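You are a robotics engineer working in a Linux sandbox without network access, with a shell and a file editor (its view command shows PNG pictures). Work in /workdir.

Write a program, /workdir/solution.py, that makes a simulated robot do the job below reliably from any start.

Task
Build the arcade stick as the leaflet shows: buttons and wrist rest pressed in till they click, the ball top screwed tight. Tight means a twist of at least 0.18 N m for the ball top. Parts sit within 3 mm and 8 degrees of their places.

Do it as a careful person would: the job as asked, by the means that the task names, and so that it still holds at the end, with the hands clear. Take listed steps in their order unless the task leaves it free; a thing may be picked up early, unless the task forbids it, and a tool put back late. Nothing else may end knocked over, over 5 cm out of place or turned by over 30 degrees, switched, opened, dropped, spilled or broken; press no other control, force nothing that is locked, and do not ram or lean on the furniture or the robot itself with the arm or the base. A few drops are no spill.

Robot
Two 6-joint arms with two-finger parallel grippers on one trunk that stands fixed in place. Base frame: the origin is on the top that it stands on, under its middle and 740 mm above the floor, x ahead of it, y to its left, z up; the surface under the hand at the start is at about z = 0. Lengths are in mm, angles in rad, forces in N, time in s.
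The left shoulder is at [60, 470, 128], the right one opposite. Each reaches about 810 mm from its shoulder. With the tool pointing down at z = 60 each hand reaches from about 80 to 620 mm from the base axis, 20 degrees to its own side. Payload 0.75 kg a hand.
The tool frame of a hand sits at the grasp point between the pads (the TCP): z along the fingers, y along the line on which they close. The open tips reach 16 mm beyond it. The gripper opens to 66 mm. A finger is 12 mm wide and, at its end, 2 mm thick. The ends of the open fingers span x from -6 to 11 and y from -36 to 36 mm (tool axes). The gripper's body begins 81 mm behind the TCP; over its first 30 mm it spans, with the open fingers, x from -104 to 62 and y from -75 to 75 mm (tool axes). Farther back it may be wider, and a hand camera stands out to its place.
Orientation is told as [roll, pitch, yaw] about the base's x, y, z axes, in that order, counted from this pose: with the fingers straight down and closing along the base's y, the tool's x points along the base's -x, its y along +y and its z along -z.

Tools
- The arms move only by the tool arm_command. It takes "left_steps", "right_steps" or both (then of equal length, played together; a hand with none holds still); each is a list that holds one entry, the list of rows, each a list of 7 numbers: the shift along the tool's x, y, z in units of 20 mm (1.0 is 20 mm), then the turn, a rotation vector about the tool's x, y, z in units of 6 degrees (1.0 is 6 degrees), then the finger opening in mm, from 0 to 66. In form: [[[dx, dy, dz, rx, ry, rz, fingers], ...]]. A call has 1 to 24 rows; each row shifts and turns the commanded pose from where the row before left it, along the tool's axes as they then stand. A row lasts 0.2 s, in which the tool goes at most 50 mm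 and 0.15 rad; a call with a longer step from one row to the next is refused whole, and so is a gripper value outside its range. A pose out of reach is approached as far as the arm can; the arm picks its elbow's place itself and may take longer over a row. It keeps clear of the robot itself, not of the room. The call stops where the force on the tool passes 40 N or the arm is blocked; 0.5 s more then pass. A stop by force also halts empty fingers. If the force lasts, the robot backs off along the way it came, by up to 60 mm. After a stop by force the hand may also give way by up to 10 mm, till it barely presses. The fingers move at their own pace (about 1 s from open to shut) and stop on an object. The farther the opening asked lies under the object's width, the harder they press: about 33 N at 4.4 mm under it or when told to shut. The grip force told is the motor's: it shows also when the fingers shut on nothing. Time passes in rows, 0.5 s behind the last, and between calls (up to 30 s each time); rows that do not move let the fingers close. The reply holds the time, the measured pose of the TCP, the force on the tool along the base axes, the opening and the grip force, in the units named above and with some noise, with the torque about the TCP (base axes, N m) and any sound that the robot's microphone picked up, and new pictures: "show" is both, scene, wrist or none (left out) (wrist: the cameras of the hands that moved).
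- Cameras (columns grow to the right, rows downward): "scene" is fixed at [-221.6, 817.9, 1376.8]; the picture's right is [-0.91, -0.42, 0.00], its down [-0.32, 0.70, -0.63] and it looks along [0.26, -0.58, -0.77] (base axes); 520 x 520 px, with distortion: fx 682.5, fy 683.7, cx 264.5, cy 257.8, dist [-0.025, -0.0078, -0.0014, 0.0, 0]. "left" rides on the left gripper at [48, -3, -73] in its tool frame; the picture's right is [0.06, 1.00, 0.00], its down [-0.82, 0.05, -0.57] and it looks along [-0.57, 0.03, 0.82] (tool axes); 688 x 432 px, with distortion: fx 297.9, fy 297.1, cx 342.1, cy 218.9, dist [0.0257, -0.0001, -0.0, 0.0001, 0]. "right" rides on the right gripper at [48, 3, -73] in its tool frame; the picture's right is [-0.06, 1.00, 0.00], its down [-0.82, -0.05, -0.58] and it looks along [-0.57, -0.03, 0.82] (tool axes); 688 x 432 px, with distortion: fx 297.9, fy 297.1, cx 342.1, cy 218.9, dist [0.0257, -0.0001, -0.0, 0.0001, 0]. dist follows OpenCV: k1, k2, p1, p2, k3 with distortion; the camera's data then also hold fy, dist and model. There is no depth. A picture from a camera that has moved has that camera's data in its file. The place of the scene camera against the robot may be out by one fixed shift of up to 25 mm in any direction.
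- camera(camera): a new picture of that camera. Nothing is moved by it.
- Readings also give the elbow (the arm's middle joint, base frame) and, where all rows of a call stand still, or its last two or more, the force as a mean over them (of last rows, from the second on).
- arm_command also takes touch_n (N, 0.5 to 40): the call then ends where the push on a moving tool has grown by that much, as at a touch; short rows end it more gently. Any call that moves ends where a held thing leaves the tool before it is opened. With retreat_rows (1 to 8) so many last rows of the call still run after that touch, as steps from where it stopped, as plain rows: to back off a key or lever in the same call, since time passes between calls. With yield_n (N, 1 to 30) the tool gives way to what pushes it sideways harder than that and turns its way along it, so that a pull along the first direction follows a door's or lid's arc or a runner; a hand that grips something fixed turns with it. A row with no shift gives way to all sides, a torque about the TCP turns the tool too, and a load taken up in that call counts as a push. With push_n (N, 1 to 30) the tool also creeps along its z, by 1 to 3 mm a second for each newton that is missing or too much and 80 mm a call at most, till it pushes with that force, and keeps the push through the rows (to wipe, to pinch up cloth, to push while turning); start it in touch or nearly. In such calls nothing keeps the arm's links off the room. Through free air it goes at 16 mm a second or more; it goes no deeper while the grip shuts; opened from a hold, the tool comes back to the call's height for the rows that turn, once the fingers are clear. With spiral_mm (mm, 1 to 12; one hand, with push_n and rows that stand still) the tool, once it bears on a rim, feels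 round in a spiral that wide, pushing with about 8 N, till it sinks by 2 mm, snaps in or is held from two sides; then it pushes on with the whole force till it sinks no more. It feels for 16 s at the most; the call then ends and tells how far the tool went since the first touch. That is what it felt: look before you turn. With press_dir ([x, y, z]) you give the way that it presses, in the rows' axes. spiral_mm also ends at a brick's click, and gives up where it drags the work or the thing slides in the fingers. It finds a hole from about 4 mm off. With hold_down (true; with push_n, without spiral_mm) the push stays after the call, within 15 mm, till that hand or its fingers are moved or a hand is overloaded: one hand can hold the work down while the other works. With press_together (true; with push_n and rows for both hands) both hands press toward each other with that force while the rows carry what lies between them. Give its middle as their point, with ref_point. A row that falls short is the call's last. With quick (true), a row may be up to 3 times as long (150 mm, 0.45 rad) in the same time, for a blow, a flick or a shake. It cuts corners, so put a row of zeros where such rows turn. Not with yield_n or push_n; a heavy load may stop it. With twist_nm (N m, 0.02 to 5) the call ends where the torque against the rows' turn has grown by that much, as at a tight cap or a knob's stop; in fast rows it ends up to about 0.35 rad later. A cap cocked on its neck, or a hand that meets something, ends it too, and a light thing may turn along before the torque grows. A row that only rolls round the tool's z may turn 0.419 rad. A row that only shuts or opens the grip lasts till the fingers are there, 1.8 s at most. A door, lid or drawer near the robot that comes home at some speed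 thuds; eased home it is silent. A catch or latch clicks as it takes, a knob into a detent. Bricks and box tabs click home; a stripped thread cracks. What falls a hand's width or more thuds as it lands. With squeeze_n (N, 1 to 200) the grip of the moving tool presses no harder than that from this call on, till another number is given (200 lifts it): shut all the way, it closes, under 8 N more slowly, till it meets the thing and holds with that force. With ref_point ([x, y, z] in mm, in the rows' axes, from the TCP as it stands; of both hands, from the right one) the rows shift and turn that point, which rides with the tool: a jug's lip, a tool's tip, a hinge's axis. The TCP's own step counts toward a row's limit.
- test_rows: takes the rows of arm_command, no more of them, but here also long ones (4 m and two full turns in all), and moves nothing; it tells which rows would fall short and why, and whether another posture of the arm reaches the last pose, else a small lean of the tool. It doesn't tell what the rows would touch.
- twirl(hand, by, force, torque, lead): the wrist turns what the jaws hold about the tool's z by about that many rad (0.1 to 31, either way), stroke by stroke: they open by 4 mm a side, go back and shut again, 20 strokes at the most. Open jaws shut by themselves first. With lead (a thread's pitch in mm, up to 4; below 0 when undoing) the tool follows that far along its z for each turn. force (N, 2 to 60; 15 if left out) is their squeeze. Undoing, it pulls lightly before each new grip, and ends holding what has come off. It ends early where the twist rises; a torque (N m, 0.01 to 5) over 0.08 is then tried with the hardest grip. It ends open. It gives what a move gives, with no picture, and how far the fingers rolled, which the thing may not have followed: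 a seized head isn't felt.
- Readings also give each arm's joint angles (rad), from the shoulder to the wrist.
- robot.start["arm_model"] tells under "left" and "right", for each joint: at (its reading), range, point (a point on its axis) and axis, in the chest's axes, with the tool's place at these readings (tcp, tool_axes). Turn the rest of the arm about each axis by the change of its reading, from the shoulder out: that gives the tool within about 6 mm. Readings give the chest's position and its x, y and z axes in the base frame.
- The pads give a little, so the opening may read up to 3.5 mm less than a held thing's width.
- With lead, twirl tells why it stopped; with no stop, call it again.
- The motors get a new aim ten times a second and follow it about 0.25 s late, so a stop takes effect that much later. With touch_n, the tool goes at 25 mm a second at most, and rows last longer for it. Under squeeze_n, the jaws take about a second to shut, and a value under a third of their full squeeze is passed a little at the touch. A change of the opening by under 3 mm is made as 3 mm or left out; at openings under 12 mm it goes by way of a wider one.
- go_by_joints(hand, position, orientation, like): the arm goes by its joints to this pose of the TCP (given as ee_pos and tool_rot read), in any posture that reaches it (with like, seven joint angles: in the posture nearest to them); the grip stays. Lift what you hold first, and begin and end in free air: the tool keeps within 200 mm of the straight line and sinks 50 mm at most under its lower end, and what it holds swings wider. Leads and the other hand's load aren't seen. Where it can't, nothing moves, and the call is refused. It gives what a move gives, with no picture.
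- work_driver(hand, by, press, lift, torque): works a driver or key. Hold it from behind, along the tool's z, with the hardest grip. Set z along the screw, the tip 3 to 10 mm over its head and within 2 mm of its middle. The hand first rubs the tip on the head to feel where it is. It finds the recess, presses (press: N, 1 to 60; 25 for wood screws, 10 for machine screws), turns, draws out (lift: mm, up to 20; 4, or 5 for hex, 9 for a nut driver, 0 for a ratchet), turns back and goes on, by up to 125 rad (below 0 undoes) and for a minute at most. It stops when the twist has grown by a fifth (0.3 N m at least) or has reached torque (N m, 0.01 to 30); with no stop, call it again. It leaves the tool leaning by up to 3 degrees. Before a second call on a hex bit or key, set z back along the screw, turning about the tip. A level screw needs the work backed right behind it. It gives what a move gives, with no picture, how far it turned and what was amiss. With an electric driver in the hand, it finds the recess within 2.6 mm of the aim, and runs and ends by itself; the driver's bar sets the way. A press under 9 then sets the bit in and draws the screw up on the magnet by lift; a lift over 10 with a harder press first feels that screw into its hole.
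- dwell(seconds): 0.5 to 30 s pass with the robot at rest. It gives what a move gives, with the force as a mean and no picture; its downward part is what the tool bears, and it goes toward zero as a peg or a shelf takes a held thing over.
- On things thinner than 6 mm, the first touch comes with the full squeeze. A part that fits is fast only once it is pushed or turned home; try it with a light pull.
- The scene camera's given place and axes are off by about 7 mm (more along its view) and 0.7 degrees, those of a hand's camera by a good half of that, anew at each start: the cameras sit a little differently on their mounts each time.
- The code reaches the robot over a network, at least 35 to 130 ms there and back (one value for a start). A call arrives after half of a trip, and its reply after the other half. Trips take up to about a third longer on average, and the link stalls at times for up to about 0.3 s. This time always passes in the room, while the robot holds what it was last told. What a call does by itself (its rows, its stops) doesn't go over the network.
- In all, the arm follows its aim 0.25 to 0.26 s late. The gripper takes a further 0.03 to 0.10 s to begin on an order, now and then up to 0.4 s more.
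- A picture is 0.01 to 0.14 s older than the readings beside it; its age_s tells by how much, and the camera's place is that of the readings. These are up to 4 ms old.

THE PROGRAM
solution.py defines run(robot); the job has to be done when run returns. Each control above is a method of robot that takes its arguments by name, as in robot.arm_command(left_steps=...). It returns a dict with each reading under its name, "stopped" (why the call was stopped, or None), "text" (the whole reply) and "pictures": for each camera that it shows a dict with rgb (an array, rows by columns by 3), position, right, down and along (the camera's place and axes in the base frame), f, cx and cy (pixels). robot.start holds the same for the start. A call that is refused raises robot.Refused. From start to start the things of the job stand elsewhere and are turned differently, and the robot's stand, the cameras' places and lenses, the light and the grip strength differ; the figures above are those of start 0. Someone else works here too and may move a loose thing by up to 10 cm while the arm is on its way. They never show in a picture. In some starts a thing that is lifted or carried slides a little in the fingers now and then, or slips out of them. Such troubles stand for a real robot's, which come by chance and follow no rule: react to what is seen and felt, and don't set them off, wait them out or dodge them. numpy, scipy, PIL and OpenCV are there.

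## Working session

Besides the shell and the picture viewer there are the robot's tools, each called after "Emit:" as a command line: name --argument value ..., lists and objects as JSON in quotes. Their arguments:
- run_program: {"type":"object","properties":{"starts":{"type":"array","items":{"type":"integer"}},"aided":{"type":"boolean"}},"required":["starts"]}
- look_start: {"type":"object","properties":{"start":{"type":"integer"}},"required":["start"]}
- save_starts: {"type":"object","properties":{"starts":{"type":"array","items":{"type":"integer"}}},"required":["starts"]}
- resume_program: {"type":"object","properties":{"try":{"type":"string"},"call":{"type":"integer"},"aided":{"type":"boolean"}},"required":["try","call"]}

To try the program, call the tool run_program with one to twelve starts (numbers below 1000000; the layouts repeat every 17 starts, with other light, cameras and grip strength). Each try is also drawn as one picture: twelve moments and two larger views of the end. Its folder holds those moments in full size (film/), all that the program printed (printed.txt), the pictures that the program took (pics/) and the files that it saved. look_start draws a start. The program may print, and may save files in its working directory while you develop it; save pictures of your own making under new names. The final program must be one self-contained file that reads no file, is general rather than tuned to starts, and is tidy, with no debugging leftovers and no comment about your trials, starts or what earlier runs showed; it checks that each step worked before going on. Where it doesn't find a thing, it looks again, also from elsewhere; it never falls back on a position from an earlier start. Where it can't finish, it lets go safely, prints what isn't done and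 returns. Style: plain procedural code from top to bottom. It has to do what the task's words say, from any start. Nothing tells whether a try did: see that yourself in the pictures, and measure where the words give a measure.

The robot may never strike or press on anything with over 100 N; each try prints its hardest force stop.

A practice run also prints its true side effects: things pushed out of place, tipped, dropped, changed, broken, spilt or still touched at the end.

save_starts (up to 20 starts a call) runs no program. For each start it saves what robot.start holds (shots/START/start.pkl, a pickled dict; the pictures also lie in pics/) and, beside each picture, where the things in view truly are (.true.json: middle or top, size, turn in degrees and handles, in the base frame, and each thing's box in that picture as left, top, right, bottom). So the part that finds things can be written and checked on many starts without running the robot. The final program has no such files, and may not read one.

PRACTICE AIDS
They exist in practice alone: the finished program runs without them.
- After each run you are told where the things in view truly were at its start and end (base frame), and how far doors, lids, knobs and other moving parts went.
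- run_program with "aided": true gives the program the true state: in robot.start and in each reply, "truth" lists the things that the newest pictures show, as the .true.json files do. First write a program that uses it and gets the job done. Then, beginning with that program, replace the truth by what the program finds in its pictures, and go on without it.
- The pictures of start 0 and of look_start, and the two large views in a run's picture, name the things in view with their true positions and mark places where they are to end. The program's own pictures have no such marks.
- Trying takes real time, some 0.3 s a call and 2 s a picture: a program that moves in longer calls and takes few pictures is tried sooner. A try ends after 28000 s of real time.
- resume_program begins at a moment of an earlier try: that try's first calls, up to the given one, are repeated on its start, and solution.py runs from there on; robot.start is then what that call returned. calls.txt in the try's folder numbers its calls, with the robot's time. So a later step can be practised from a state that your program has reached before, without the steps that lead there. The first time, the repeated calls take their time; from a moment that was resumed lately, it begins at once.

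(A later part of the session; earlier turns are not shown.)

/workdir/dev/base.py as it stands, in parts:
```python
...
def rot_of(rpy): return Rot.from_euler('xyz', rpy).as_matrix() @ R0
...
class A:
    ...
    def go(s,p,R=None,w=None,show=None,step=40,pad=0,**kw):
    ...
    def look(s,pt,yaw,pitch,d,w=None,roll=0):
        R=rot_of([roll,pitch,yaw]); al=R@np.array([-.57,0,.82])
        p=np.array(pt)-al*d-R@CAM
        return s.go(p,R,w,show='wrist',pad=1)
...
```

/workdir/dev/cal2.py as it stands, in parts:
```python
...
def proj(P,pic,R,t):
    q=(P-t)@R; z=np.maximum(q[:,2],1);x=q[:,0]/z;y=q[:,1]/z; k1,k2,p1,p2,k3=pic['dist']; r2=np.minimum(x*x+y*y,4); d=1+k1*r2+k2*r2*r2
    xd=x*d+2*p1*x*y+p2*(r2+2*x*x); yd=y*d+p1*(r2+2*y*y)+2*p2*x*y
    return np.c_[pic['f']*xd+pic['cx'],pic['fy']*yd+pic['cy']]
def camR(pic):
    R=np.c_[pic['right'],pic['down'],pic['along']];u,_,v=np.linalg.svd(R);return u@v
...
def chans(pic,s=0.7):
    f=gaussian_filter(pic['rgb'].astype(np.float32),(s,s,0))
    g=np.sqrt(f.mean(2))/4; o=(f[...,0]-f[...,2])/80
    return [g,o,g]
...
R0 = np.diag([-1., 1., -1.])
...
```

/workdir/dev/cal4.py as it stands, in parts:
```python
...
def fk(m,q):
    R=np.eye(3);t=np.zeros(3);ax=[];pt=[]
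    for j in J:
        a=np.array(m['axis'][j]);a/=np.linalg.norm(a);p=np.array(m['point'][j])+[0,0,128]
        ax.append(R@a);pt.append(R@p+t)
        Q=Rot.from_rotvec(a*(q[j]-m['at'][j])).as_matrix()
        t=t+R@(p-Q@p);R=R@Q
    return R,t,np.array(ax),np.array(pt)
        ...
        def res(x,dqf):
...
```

```bash
cd /workdir; grep -v -E "^(left_|chest|right_elbow|right joints|$)" runs/007_start1/printed.txt | cut -c1-250 | head -34; cat > dev/cal7.py <<'EOF'
import sys; sys.path.insert(0,'dev')
from cal4 import *
am,log=pickle.load(open('runs/007_start1/log.pkl','rb'));m=am['right']
tcp=np.array(m['tcp'])+[0,0,128];A0=np.array(m['tool_axes']).T;u,_,v=np.linalg.svd(A0);A0=u@v
def T(q):
    R,t,ax,pt=fk(m,q);p=R@tcp+t;return p,R@A0,np.vstack([np.cross(ax,p-pt).T,ax.T])
def ik(p,R,q):
    q=np.array(q)
    for i in range(8):
        p0,R0_,Jm=T(q);q[J]+=np.linalg.solve(Jm,np.r_[p-p0,Rot.from_matrix(R@R0_.T).as_rotvec()])
    return q
rows=[];qp=None
for tag,p,R,r in log:
    q=np.array(r['right_joint angles']);qm=ik(np.array(r['right_ee_pos']),Rot.from_euler('xyz',r['right_tool_rot']).as_matrix()@R0,q);qc=ik(p,R,q)
    tau=T(q)[2].T@np.r_[np.array(r['right_wrist_force'])/1000,r['right_ft_torque']]
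    dq=(qm-qp)[J]*1000 if qp is not None else np.zeros(6);qp=qm
    rows.append((tag,(qc-qm)[J]*1000,tau,dq))
for t,l,tau,dq in rows[:26]+rows[-10:]: print(t.ljust(5),'lag',l.round(0),'dq',dq.round(0),'tau',tau.round(2))
Lg=np.array([r[1] for r in rows[1:113]]);Ta=np.array([r[2] for r in rows[1:113]]);Dq=np.array([r[3] for r in rows[1:113]]);tg=np.array([r[0] for r in rows[1:113]])
for j in range(6):
    k=np.polyfit(Lg[:,j],Ta[:,j],1);print(j,'kp',k[0]*1000,'res(mrad)',(Ta[:,j]-np.polyval(k,Lg[:,j])).std()/k[0],end=' ')
    for t in('big','small'):
        for s in(1,-1):
            i=(Dq[:,j]*s>2.5)&(tg==t);print(t,s,Lg[i,j].mean().round(1),Lg[i,j].std().round(1),end=' | ')
    print()
EOF
python3 dev/cal7.py
```

```text
time_s: 3.2
right_ee_pos: [300.9, -298.8, 194.2]
right_tool_rot: [-0.011, 0.017, 0.004]
right_wrist_force: [2.7, 1.1, 1.2]
right_ft_torque: [-0.09, 0.07, -0.01]
right_width: 65.9
right_gripper_force: 0.1
right_joint angles: [0.616, -0.188, 0.0, 1.892, 0.002, 1.459, 0.613]
time_s: 154.8
right_ee_pos: [330.9, -519.9, 15.9]
right_tool_rot: [0.004, 0.002, 0.004]
right_wrist_force: [0.1, -0.6, 5.5]
right_ft_torque: [-0.06, 0.0, 0.03]
right_width: 0.0
right_gripper_force: 25.5
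right_joint angles: [-0.185, 0.012, 0.0, 2.342, 0.003, 0.791, -0.192]
stopped in row 7 (right hand): the force on the tool changed by as much as was asked; the commanded pose now lies on the row's line, as far along as the tool got
 156.2 [-0.7  0.5 16.2] [329.3, -519.5, 16.2] [0.004, 0.011, 0.003] [-0.8, 0.4, 0.2] 0.0 26.1 None 
 157.8 [-5.7  1.1 10. ] [324.3, -518.9, 70.0] [0.009, 0.03, 0.004] [-0.3, -0.4, -3.1] 0.0 26.1 None 
time_s: 159.1
right_ee_pos: [330.9, -520.9, 16.2]
right_tool_rot: [-0.002, -0.007, 0.01]
right_wrist_force: [-1.4, 0.8, 0.2]
right_ft_torque: [-0.03, -0.05, 0.05]
right_width: 0.0
right_gripper_force: 0.1
right_joint angles: [-0.185, 0.007, 0.0, 2.346, 0.0, 0.782, -0.197]
stops so far: 1, the hardest at 52 N
stopped in row 2 (right hand): the force on the tool passed its limit at 52 N (the readings are from after the stop); the commanded pose is now the measured one
 160.6 [ 0.   0.  26.3] [330.0, -520.0, 16.3] [0.001, -0.002, 0.009] [-1.8, 0.1, -0.6] 0.0 0.0 None 
 162.4 [-3.8  0.5 19.3] [326.2, -519.5, 109.3] [0.005, 0.017, 0.009] [1.0, -0.5, -2.1] 0.0 0.0 None 
 163.7 [-2.8 -2.2 -8.4] [297.2, -402.2, 141.6] [0.021, 0.023, 0.991] [0.4, -0.6, -2.4] 0.0 0.1 None 
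 165.2 [-2.9 -1.4 -7.7] [297.1, -401.4, 142.3] [0.019, 0.021, 0.995] [1.0, 0.4, -1.7] 0.0 0.0 None 
right hand would fall short: row 1 (row 1: the arm is stretched; short by 49.0 mm and 0.0 rad; no clear posture reaches the last pose from here; it does with the tool turned by [0.436, -0.279, 0.0] rad about the base axes)
gbj   lag [ -1. -20.   1.  -1.  -1.   3.] dq [0. 0. 0. 0. 0. 0.] tau [-0.21 -0.06 -0.92 -0.16 -0.45  0.01]
big   lag [  3. -19.   7.  -1.  -6.   7.] dq [ 247.  -33.  192.    1. -162.  518.] tau [-0.04 -0.51 -1.48 -0.02 -0.55 -0.03]
still lag [  3. -19.   6.  -1.  -5.   7.] dq [ 0. -0.  1.  0. -1.  0.] tau [ 0.07  0.05 -0.77  0.06 -0.42  0.01]
small lag [ -1.  -1. -13.   4.  -5.   1.] dq [-13.   6.  -0.   6. -12.  -6.] tau [ 0.12  0.24  1.23  0.03  0.77 -0.01]
small lag [ -3.  -1. -15.   1.   2.  -2.] dq [-9. 15. -8. -1.  2. -5.] tau [ 0.21  0.41  1.37  0.08  0.49 -0.01]
small lag [ -4.   1. -14.   1.  -2.  -5.] dq [-11.   9. -14.   0.  24. -11.] tau [ 0.16  0.28  1.05  0.11  0.39 -0.  ]
small lag [ -3.   1. -17.   2.  -1.   1.] dq [-22.  19.  -1.  31.  -2. -11.] tau [ 0.01  0.25  1.05 -0.05  0.6   0.02]
small lag [ -2. -13.  -4.   4.   5.   2.] dq [ -7. -12.   2.  10.  15. -20.] tau [-0.06  0.27 -0.95 -0.04 -0.87 -0.  ]
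small lag [  1. -14.  -4.   1.  -0.   7.] dq [ -0.  -8.  10.   0. -18.   4.] tau [ 0.04  0.09 -1.23  0.01 -0.72 -0.03]
big   lag [  2.  -0. -24.  -0.  10.  -3.] dq [  -39.   481.  -612.   -49.    99. -1056.] tau [0.01 0.36 1.38 0.05 0.75 0.04]
still lag [  2.   0. -24.  -0.  12.  -3.] dq [-0. -1.  0. -0. -2. -0.] tau [-0.33  0.38  1.4  -0.07  0.77  0.01]
small lag [  5. -18.  -3.  -3.  -4.   2.] dq [  9.   0.  10.  -2. -31.  -9.] tau [ 0.02 -0.68 -1.4   0.07 -0.63  0.  ]
small lag [  1. -29.  -2.   1.  -5.  -2.] dq [-19.  -1.  14.  12. -14. -37.] tau [-0.55 -0.47 -1.91 -0.23 -1.09  0.  ]
small lag [  1.   3. -27.  -1.  10.   1.] dq [-12.   4. -27.   0.  13. -12.] tau [ 0.03  0.32  1.58 -0.    0.96 -0.  ]
small lag [  4.  -5. -19.  -6.   6.   5.] dq [ 10.   0.  -4. -24.   4.  50.] tau [-0.13  0.39  0.81 -0.04  0.33  0.  ]
small lag [  1.  -2. -21.  -1.   7.  -1.] dq [ -0.   1. -24. -12.  13.  -4.] tau [-0.01  0.55  1.92  0.1   1.1   0.05]
small lag [  1. -23.  -2.   3.  -3.  -1.] dq [-19.   0.  23.  20. -26. -27.] tau [ 0.17 -0.44 -1.49  0.05 -0.83  0.01]
big   lag [ -1.  -7. -15.   4.   1.   5.] dq [ 404.    3.    4.    3.   44. 1613.] tau [ 0.63  0.05  1.12  0.23  0.77 -0.03]
still lag [ -1.  -8. -12.   3.   1.   4.] dq [-0.  1. -4.  2.  0.  0.] tau [-0.08  0.92  1.72 -0.09  0.74 -0.02]
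small lag [ -3. -10.   3.   7.  -6.   1.] dq [-0.  1. -1. 12. -2. 12.] tau [-0.06 -0.28  0.17 -0.07  0.28 -0.02]
small lag [ -3.  -7. -10.  -2.   1.   1.] dq [-11.   4.   1.   0.   9. -10.] tau [0.   0.27 1.23 0.03 0.7  0.02]
small lag [  1. -15.  -2.  -1.   2.  -0.] dq [  9.  -0.  14. -28. -14.  23.] tau [ 0.3  -0.22 -0.38  0.23 -0.25  0.04]
small lag [ -3. -24.   0.   1.  -6.  -1.] dq [ -5.   0.   2.  18. -19.  -5.] tau [-0.12 -0.48 -1.52 -0.07 -0.83  0.02]
small lag [ -4. -19. -15.  -0.   4.   2.] dq [-18.   1.  -7.   0.  22.   8.] tau [ 0.19  1.25  1.35  0.1   0.31 -0.05]
small lag [ -2. -23.  -6.   1.   2.   3.] dq [-19.  -2.  12.  21. -32. -24.] tau [ 0.3   0.05 -1.21  0.11 -0.85  0.02]
big   lag [  6. -26.   3.  -3.  -4.   6.] dq [ -355.  -262.   397.   -20.  -117. -2376.] tau [ 0.13  0.05 -1.2   0.08 -0.72 -0.01]
big   lag [  3.  -0. -14.  -5.  -8.  13.] dq [-1337.  -209.   394.    -4.  -165.   105.] tau [0.03 0.13 1.11 0.09 0.7  0.03]
big   lag [ 4. -1.  5. -4. -8. 13.] dq [  -1.  122.   87.   -1. -228.    0.] tau [ 0.04 -0.49 -0.63  0.13 -0.05  0.05]
touch lag [  2.  42.  22.  -5. -66.   9.] dq [  3.  65.  31.   1. -98.   4.] tau [-0.13 -1.55 -1.26 -0.14 -0.05 -0.03]
still lag [  0.  42.  22.  -3. -76.   5.] dq [ 2. -0. -1. -2. 10.  4.] tau [ 0.05 -0.08  0.19  0.04  0.05  0.02]
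up    lag [  2.  19.  18.  -4. -69.   8.] dq [  -2. -132.  -74.    1.  226.   -3.] tau [-0.11  0.72  0.71 -0.11 -0.1  -0.01]
push  lag [  2.  78.  24.   1. -95.  12.] dq [   0.  126.   81.   -5. -246.   -3.] tau [ 0.2   0.06  0.53  0.02  0.25 -0.05]
still lag [   1.   78.   25.   -2. -101.   11.] dq [ 1. -0. -0.  3.  6.  0.] tau [-0.04  0.26  0.76 -0.06  0.25 -0.02]
up    lag [  2.  32.  39.  -2. -89.  12.] dq [  -1. -198. -156.   -0.  373.   -0.] tau [-0.07  0.41  0.07 -0.11 -0.37 -0.01]
gbj   lag [  6. -19. -13.  -1.   1.  -3.] dq [ 463. -113.   -8.   -1.  135. -518.] tau [-0.17  0.48  0.49 -0.17 -0.17  0.  ]
still lag [  3. -16. -13.  -1.   1.  -2.] dq [ 3. -2. -1. -0. -0. -1.] tau [ 0.02  0.49  0.22  0.05 -0.17  0.01]
0 kp -9.2380334287766 res(mrad) -23.529522510487528 big 1 1.1 2.8 | big -1 0.8 2.6 | small 1 2.8 1.9 | small -1 -1.9 2.0 | 
1 kp 9.312683106579792 res(mrad) 45.3580680113827 big 1 -3.4 2.9 | big -1 -19.4 5.5 | small 1 -2.1 3.8 | small -1 -25.4 6.8 | 
2 kp -115.36354684523405 res(mrad) -6.0542637535303525 big 1 -1.9 6.9 | big -1 -16.3 4.8 | small 1 0.0 3.7 | small -1 -17.2 5.3 | 
3 kp -3.0308952018054853 res(mrad) -33.4078581657783 big 1 0.4 2.8 | big -1 -2.3 2.4 | small 1 2.5 2.6 | small -1 -3.8 2.4 | 
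4 kp 69.75955261994025 res(mrad) 9.4316255198814 big 1 3.2 3.5 | big -1 -2.3 2.2 | small 1 4.7 3.6 | small -1 -3.1 3.7 | 
5 kp -0.9769755450354917 res(mrad) -23.929274922060173 big 1 8.1 3.8 | big -1 -0.6 4.0 | small 1 6.3 3.6 | small -1 0.3 2.8 | 
```

```bash
cd /workdir
cat > dev/t5.py <<'EOF'
def run(robot):
    L=A(robot,'left');R=A(robot,'right')
    L.go([300,330,260],R0)
    R.go([250,-60,120],rot_of([0,0,0]),pad=2)
    for w in (66,55,45,33,25,13,0): R.go(R.p,w=w,pad=4,show='wrist')
    R.go(R.p,w=33,pad=4)
    L.go([250,140,150],rot_of([0,-0.9,-1.57]))
    L.look([250,-60,130],-1.57,-0.9,190)
    R.go(R.p,rot_of([0,0,1.57]))
    L.go(L.p,pad=1,show='wrist')
    L.go([250,240,200],rot_of([0,0,-1.57]))
    pickle.dump((R.log,L.log),open('log.pkl','wb'))
EOF
cat dev/base.py dev/t5.py > solution.py
```

```text
(no output)
```

Emit:
run_program --starts '[1]' --aided true

```text
start 1: the program ran to its end; ended at 31 s after 15 calls; force stops 0; side effects: none; picture: runs/008_start1/film.png
truly, at the start (base frame, mm): arcade stick case middle [267.0, -155.0, 44.0], turned -89.0 degrees; lever sleeve middle [319.0, -327.0, 13.0], turned 133.0 degrees; dust disc middle [294.0, -390.0, 28.0], turned -62.0 degrees; arcade button middle [128.0, 25.0, 12.0], turned 14.0 degrees; arcade button middle [416.0, 53.0, 12.0], turned -150.0 degrees; arcade button middle [369.0, 115.0, 12.0], turned 174.0 degrees; arcade button middle [203.0, 22.0, 12.0], turned 77.0 degrees; arcade button middle [307.0, 172.0, 12.0], turned 129.0 degrees; arcade button middle [272.0, 44.0, 12.0], turned 30.0 degrees; menu button middle [148.0, 138.0, 12.0], turned -100.0 degrees; menu button middle [470.0, 142.0, 12.0], turned -42.0 degrees; wrist rest middle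 [439.0, -151.0, 8.0], turned -103.0 degrees; ball top middle [449.0, -297.0, 16.0], turned -145.0 degrees; solid state drive middle [325.0, 232.0, 54.0], turned -90.0 degrees; solid state drive middle [325.0, 275.0, 54.0], turned -90.0 degrees; peg holder middle [294.0, -390.0, 17.0], turned -62.0 degrees
truly, at the end (base frame, mm): arcade stick case middle [267.0, -155.0, 44.0], turned -89.0 degrees; lever sleeve middle [319.0, -327.0, 13.0], turned 133.0 degrees; dust disc middle [294.0, -390.0, 28.0], turned -62.0 degrees; arcade button middle [128.0, 25.0, 12.0], turned 14.0 degrees; arcade button middle [416.0, 53.0, 12.0], turned -150.0 degrees; arcade button middle [369.0, 115.0, 12.0], turned 174.0 degrees; arcade button middle [203.0, 22.0, 12.0], turned 77.0 degrees; arcade button middle [307.0, 172.0, 12.0], turned 129.0 degrees; arcade button middle [272.0, 44.0, 12.0], turned 30.0 degrees; menu button middle [148.0, 138.0, 12.0], turned -100.0 degrees; menu button middle [470.0, 142.0, 12.0], turned -42.0 degrees; wrist rest middle [439.0, -151.0, 8.0], turned -103.0 degrees; ball top middle [449.0, -297.0, 16.0], turned -145.0 degrees; solid state drive middle [325.0, 232.0, 54.0], turned -90.0 degrees; processor middle [240.0, 255.0, 28.0], turned -90.0 degrees; solid state drive middle [325.0, 275.0, 54.0], turned -90.0 degrees
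```

```bash
cd /workdir; python3 - <<'EOF'
import pickle,numpy as np,cv2
RL,LL=pickle.load(open('runs/008_start1/log.pkl','rb'))
g=lambda im:(255*(im/255.)**0.6).astype(np.uint8)[...,::-1]
a=[g(r['pictures']['left']['rgb'])[::-1,::-1] for r in LL]
b=[g(RL[i]['pictures']['right']['rgb']) for i in (0,2,3,5)]
print([r['right_width'] for r in RL])
for im in b:
    for x in range(0,688,50): cv2.putText(im:=np.ascontiguousarray(im),'',(0,0),0,1,0)
m=np.vstack([np.hstack(a),np.hstack(b[:2]),np.hstack(b[2:])]);cv2.imwrite('/tmp/m.png',m)
EOF
```

```text
[65.9, 55.1, 45.1, 32.9, 25.2, 12.9, 0.0]
```

View /tmp/m.png

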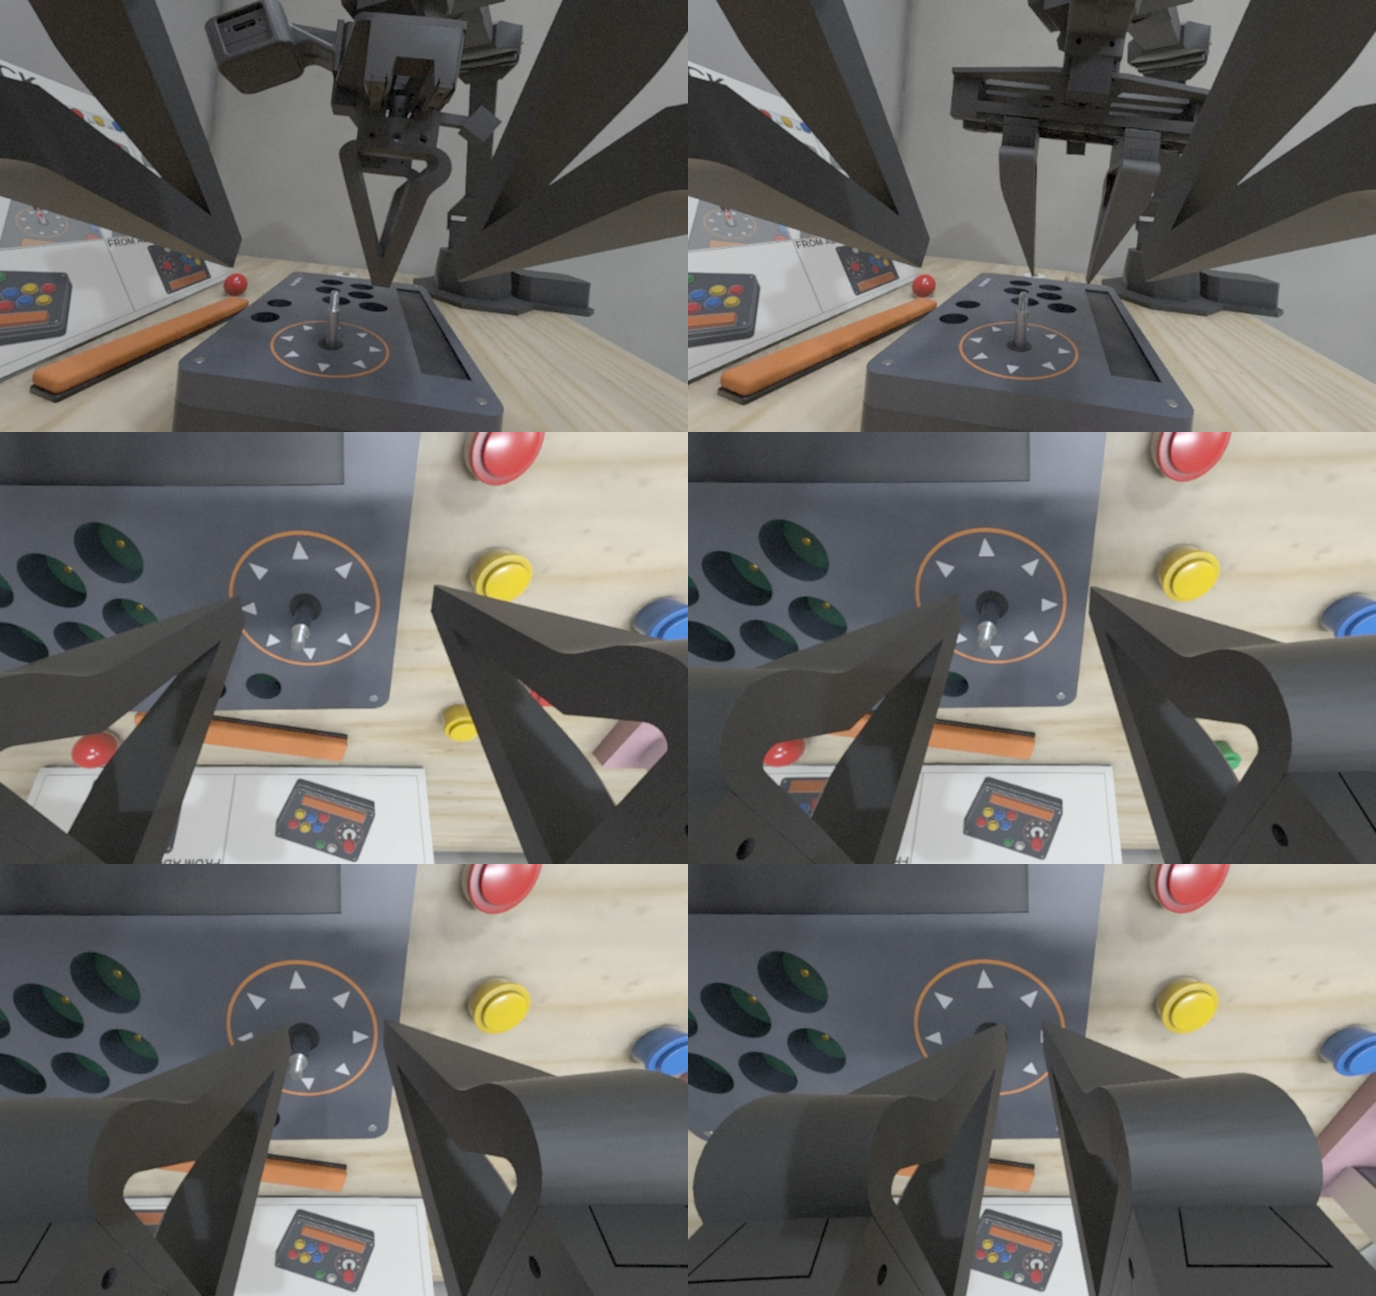

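```bash
cd /workdir; cat > dev/cal8.py <<'EOF'
import sys; sys.path.insert(0,'dev')
from cal2 import *
np.set_printoptions(linewidth=200,suppress=True)
RL,LL=pickle.load(open('runs/008_start1/log.pkl','rb'))
_,_,R6,L6=pickle.load(open('runs/006_start1/log.pkl','rb'))
def mount(r,h):
    pic=r['pictures'][h];Rt=Rot.from_euler('xyz',r[h+'_tool_rot']).as_matrix()@R0
    return Rt.T@camR(pic),Rt.T@(pic['position']-np.array(r[h+'_ee_pos']))
ms=[mount(r,'right') for r in R6];Rm=Rot.from_matrix([m[0] for m in ms]).mean().as_matrix();tm=np.mean([m[1] for m in ms],0);print(Rm,tm)
tm=tm+Rm@[2.5,1.1,-5.3];Rm=Rm@Rot.from_rotvec(np.radians([-.3,-.1,-.1])).as_matrix();print(tm)
pics=[(r['pictures']['right'],r['right_width']) for r in RL[:6]+R6[:8]]
def lines(x,w):
    A,B,C,D,E=x[0:3],np.r_[x[3],0,x[2]],np.r_[x[4],0,-30],np.r_[x[5],x[6],-20],np.r_[x[0],0,x[2]]
    P=[];T=[];S=[]
    for s in(1,-1):
        for a,b,n,sg,lo,hi in((A,D,24,1,.04,.9),(B,C,24,-1,.04,.95),(E,B,5,-1,.2,.85)):
            t=np.linspace(lo,hi,n)[:,None];p=(a+(b-a)*t+[0,w/2,0])*[1,s,1]+[0,x[7],0];P.append(p);T.append(np.tile((b-a)*[1,s,1]/np.linalg.norm(b-a),(n,1)));S+=[sg*s]*n
    return np.vstack(P),np.vstack(T),np.array(S)
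x=np.array([6,1,16,-6,-16,17,11,0.])
for rng in(14,8,5,3,2,2):
    ob=[]
    for pic,w in pics:
        P,T,S=lines(x,w);uv=proj(P,pic,Rm,tm);t=proj(P+T*.3,pic,Rm,tm)-uv;n=np.c_[t[:,1],-t[:,0]]*S[:,None];n/=np.linalg.norm(n,axis=1)[:,None]
        g=chans(pic)[0];s=np.arange(-rng,rng+.01,.25);X=uv[:,None]+n[:,None]*s[None,:,None]
        f=lambda d:map_coordinates(g,[X[...,1]+d*n[:,1:],X[...,0]+d*n[:,:1]],order=1,mode='nearest');G=f(.8)-f(-.8)
        j=G.argmax(1);ok=(G.max(1)>.15)&(j>0)&(j<len(s)-1)&(uv[:,0]>3)&(uv[:,0]<685)&(uv[:,1]<428);ob.append((uv+n*s[j][:,None],n,ok))
    f=lambda x:np.concatenate([((proj(lines(x,w)[0],pic,Rm,tm)-e)*n).sum(1)[ok] for (pic,w),(e,n,ok) in zip(pics,ob)])
    r=least_squares(f,x,loss='cauchy',f_scale=max(rng/5,.4));x=r.x;print(x.round(2),len(r.fun),np.median(abs(r.fun)))
# knob, by the y-parallel cylinder's top line and outer end
def back(u,v,y,pic):
    d=Rm@np.r_[cv2.undistortPoints(np.array([[[u,v]]],float),np.array([[pic['f'],0,pic['cx']],[0,pic['fy'],pic['cy']],[0,0,1]]),pic['dist'])[0,0],1];return tm+d*(y-tm[1])/d[1]
pic=pics[0][0]
for u,v,w in[(490,220,32.9),(530,255,32.9),(541,300,32.9),(538,360,32.9),(1190-688,655-432,45.1),(1250-688,660-432,45.1),(1290-688,740-432,45.1)]: print(back(u,v,w/2+x[7],pic).round(1))
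ims=[]
for k in(0,3):
    pic,w=pics[k];im=np.ascontiguousarray((255*(pic['rgb']/255.)**.6).astype(np.uint8)[...,::-1])
    for u in proj(lines(x,w)[0],pic,Rm,tm): cv2.circle(im,tuple(np.round(u).astype(int)),1,(0,0,255),-1)
    ims.append(im)
cv2.imwrite('/tmp/m.png',np.hstack(ims))
EOF
python3 dev/cal8.py
```

```text
[[-0.06019855 -0.81697642 -0.57352042]
 [ 0.99818621 -0.04964277 -0.03405702]
 [-0.00064736 -0.57453036  0.81848302]] [ 47.5960714    3.29046831 -72.86477671]
[ 49.58655917   5.91182898 -77.8363385 ]
[ 7.84  3.96 15.46 -0.92 -8.36 16.65 14.45  1.03] 1157 0.4211342026210758
[ 8.08  2.37 16.01 -1.43 -8.61 16.09 15.63  0.98] 1200 0.34348386321034596
[ 8.33  1.54 16.06 -1.42 -8.63 15.94 16.07  0.97] 1137 0.2838434131413499
[ 8.43  1.19 16.12 -1.49 -8.54 15.85 16.32  0.95] 1077 0.25734649168353935
[ 8.36  1.45 16.1  -1.58 -8.38 15.85 16.33  0.93] 1034 0.23618664242056894
[ 8.37  1.33 16.14 -1.58 -8.34 15.84 16.38  0.93] 1034 0.248665506044964
[ 34.2  17.4 -57.4]
[ 35.5  17.4 -63.1]
[ 33.8  17.4 -65.4]
[ 30.1  17.4 -67.2]
[ 27.6  23.5 -49.1]
[ 33.1  23.5 -57.5]
[ 30.6  23.5 -63.7]
```

View /tmp/m.png

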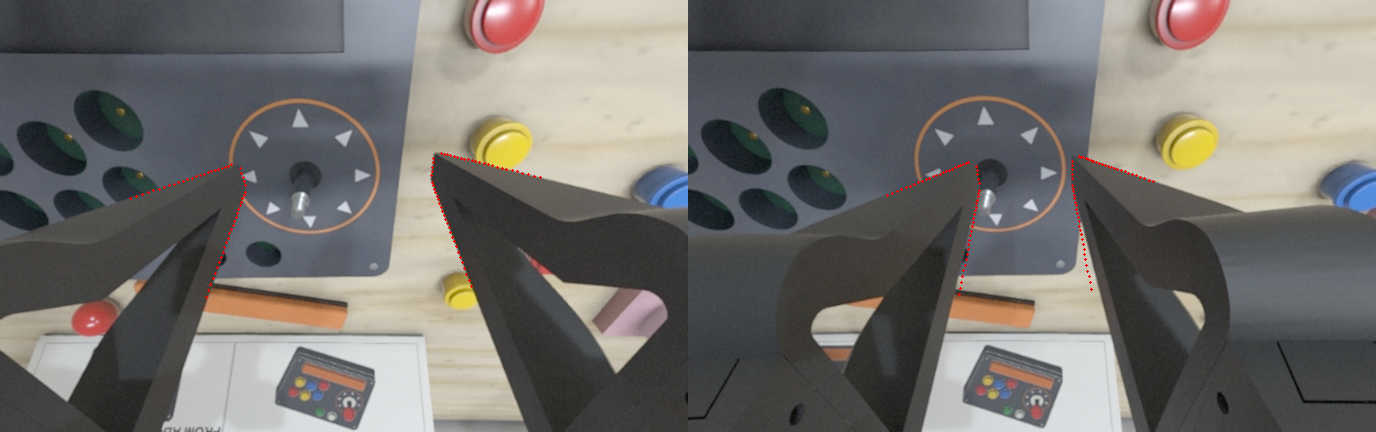

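```bash
cd /workdir; df -h . | tail -1; sed -i 's/np.r_\[x\[4\],0,-30\]/np.r_[x[4],x[8],-30]/; s/x=np.array(\[6,1,16,-6,-16,17,11,0.\])/x=np.array([8,1,16,-2,-12,16,16,1.,2])/' dev/cal8.py; python3 dev/cal8.py | sed -n 8,10p
```

```text
/dev/vda        252G  1.8G   80G   3% /
[  8.09   2.72  15.78  -1.52 -17.63  15.66  17.02   0.72   4.45] 1177 0.2358401560816993
[  8.11   2.64  15.8   -1.52 -17.59  15.65  17.03   0.72   4.42] 1165 0.24100178586026832
[  8.1    2.69  15.78  -1.52 -17.62  15.65  17.03   0.72   4.43] 1166 0.24562267179155275
```

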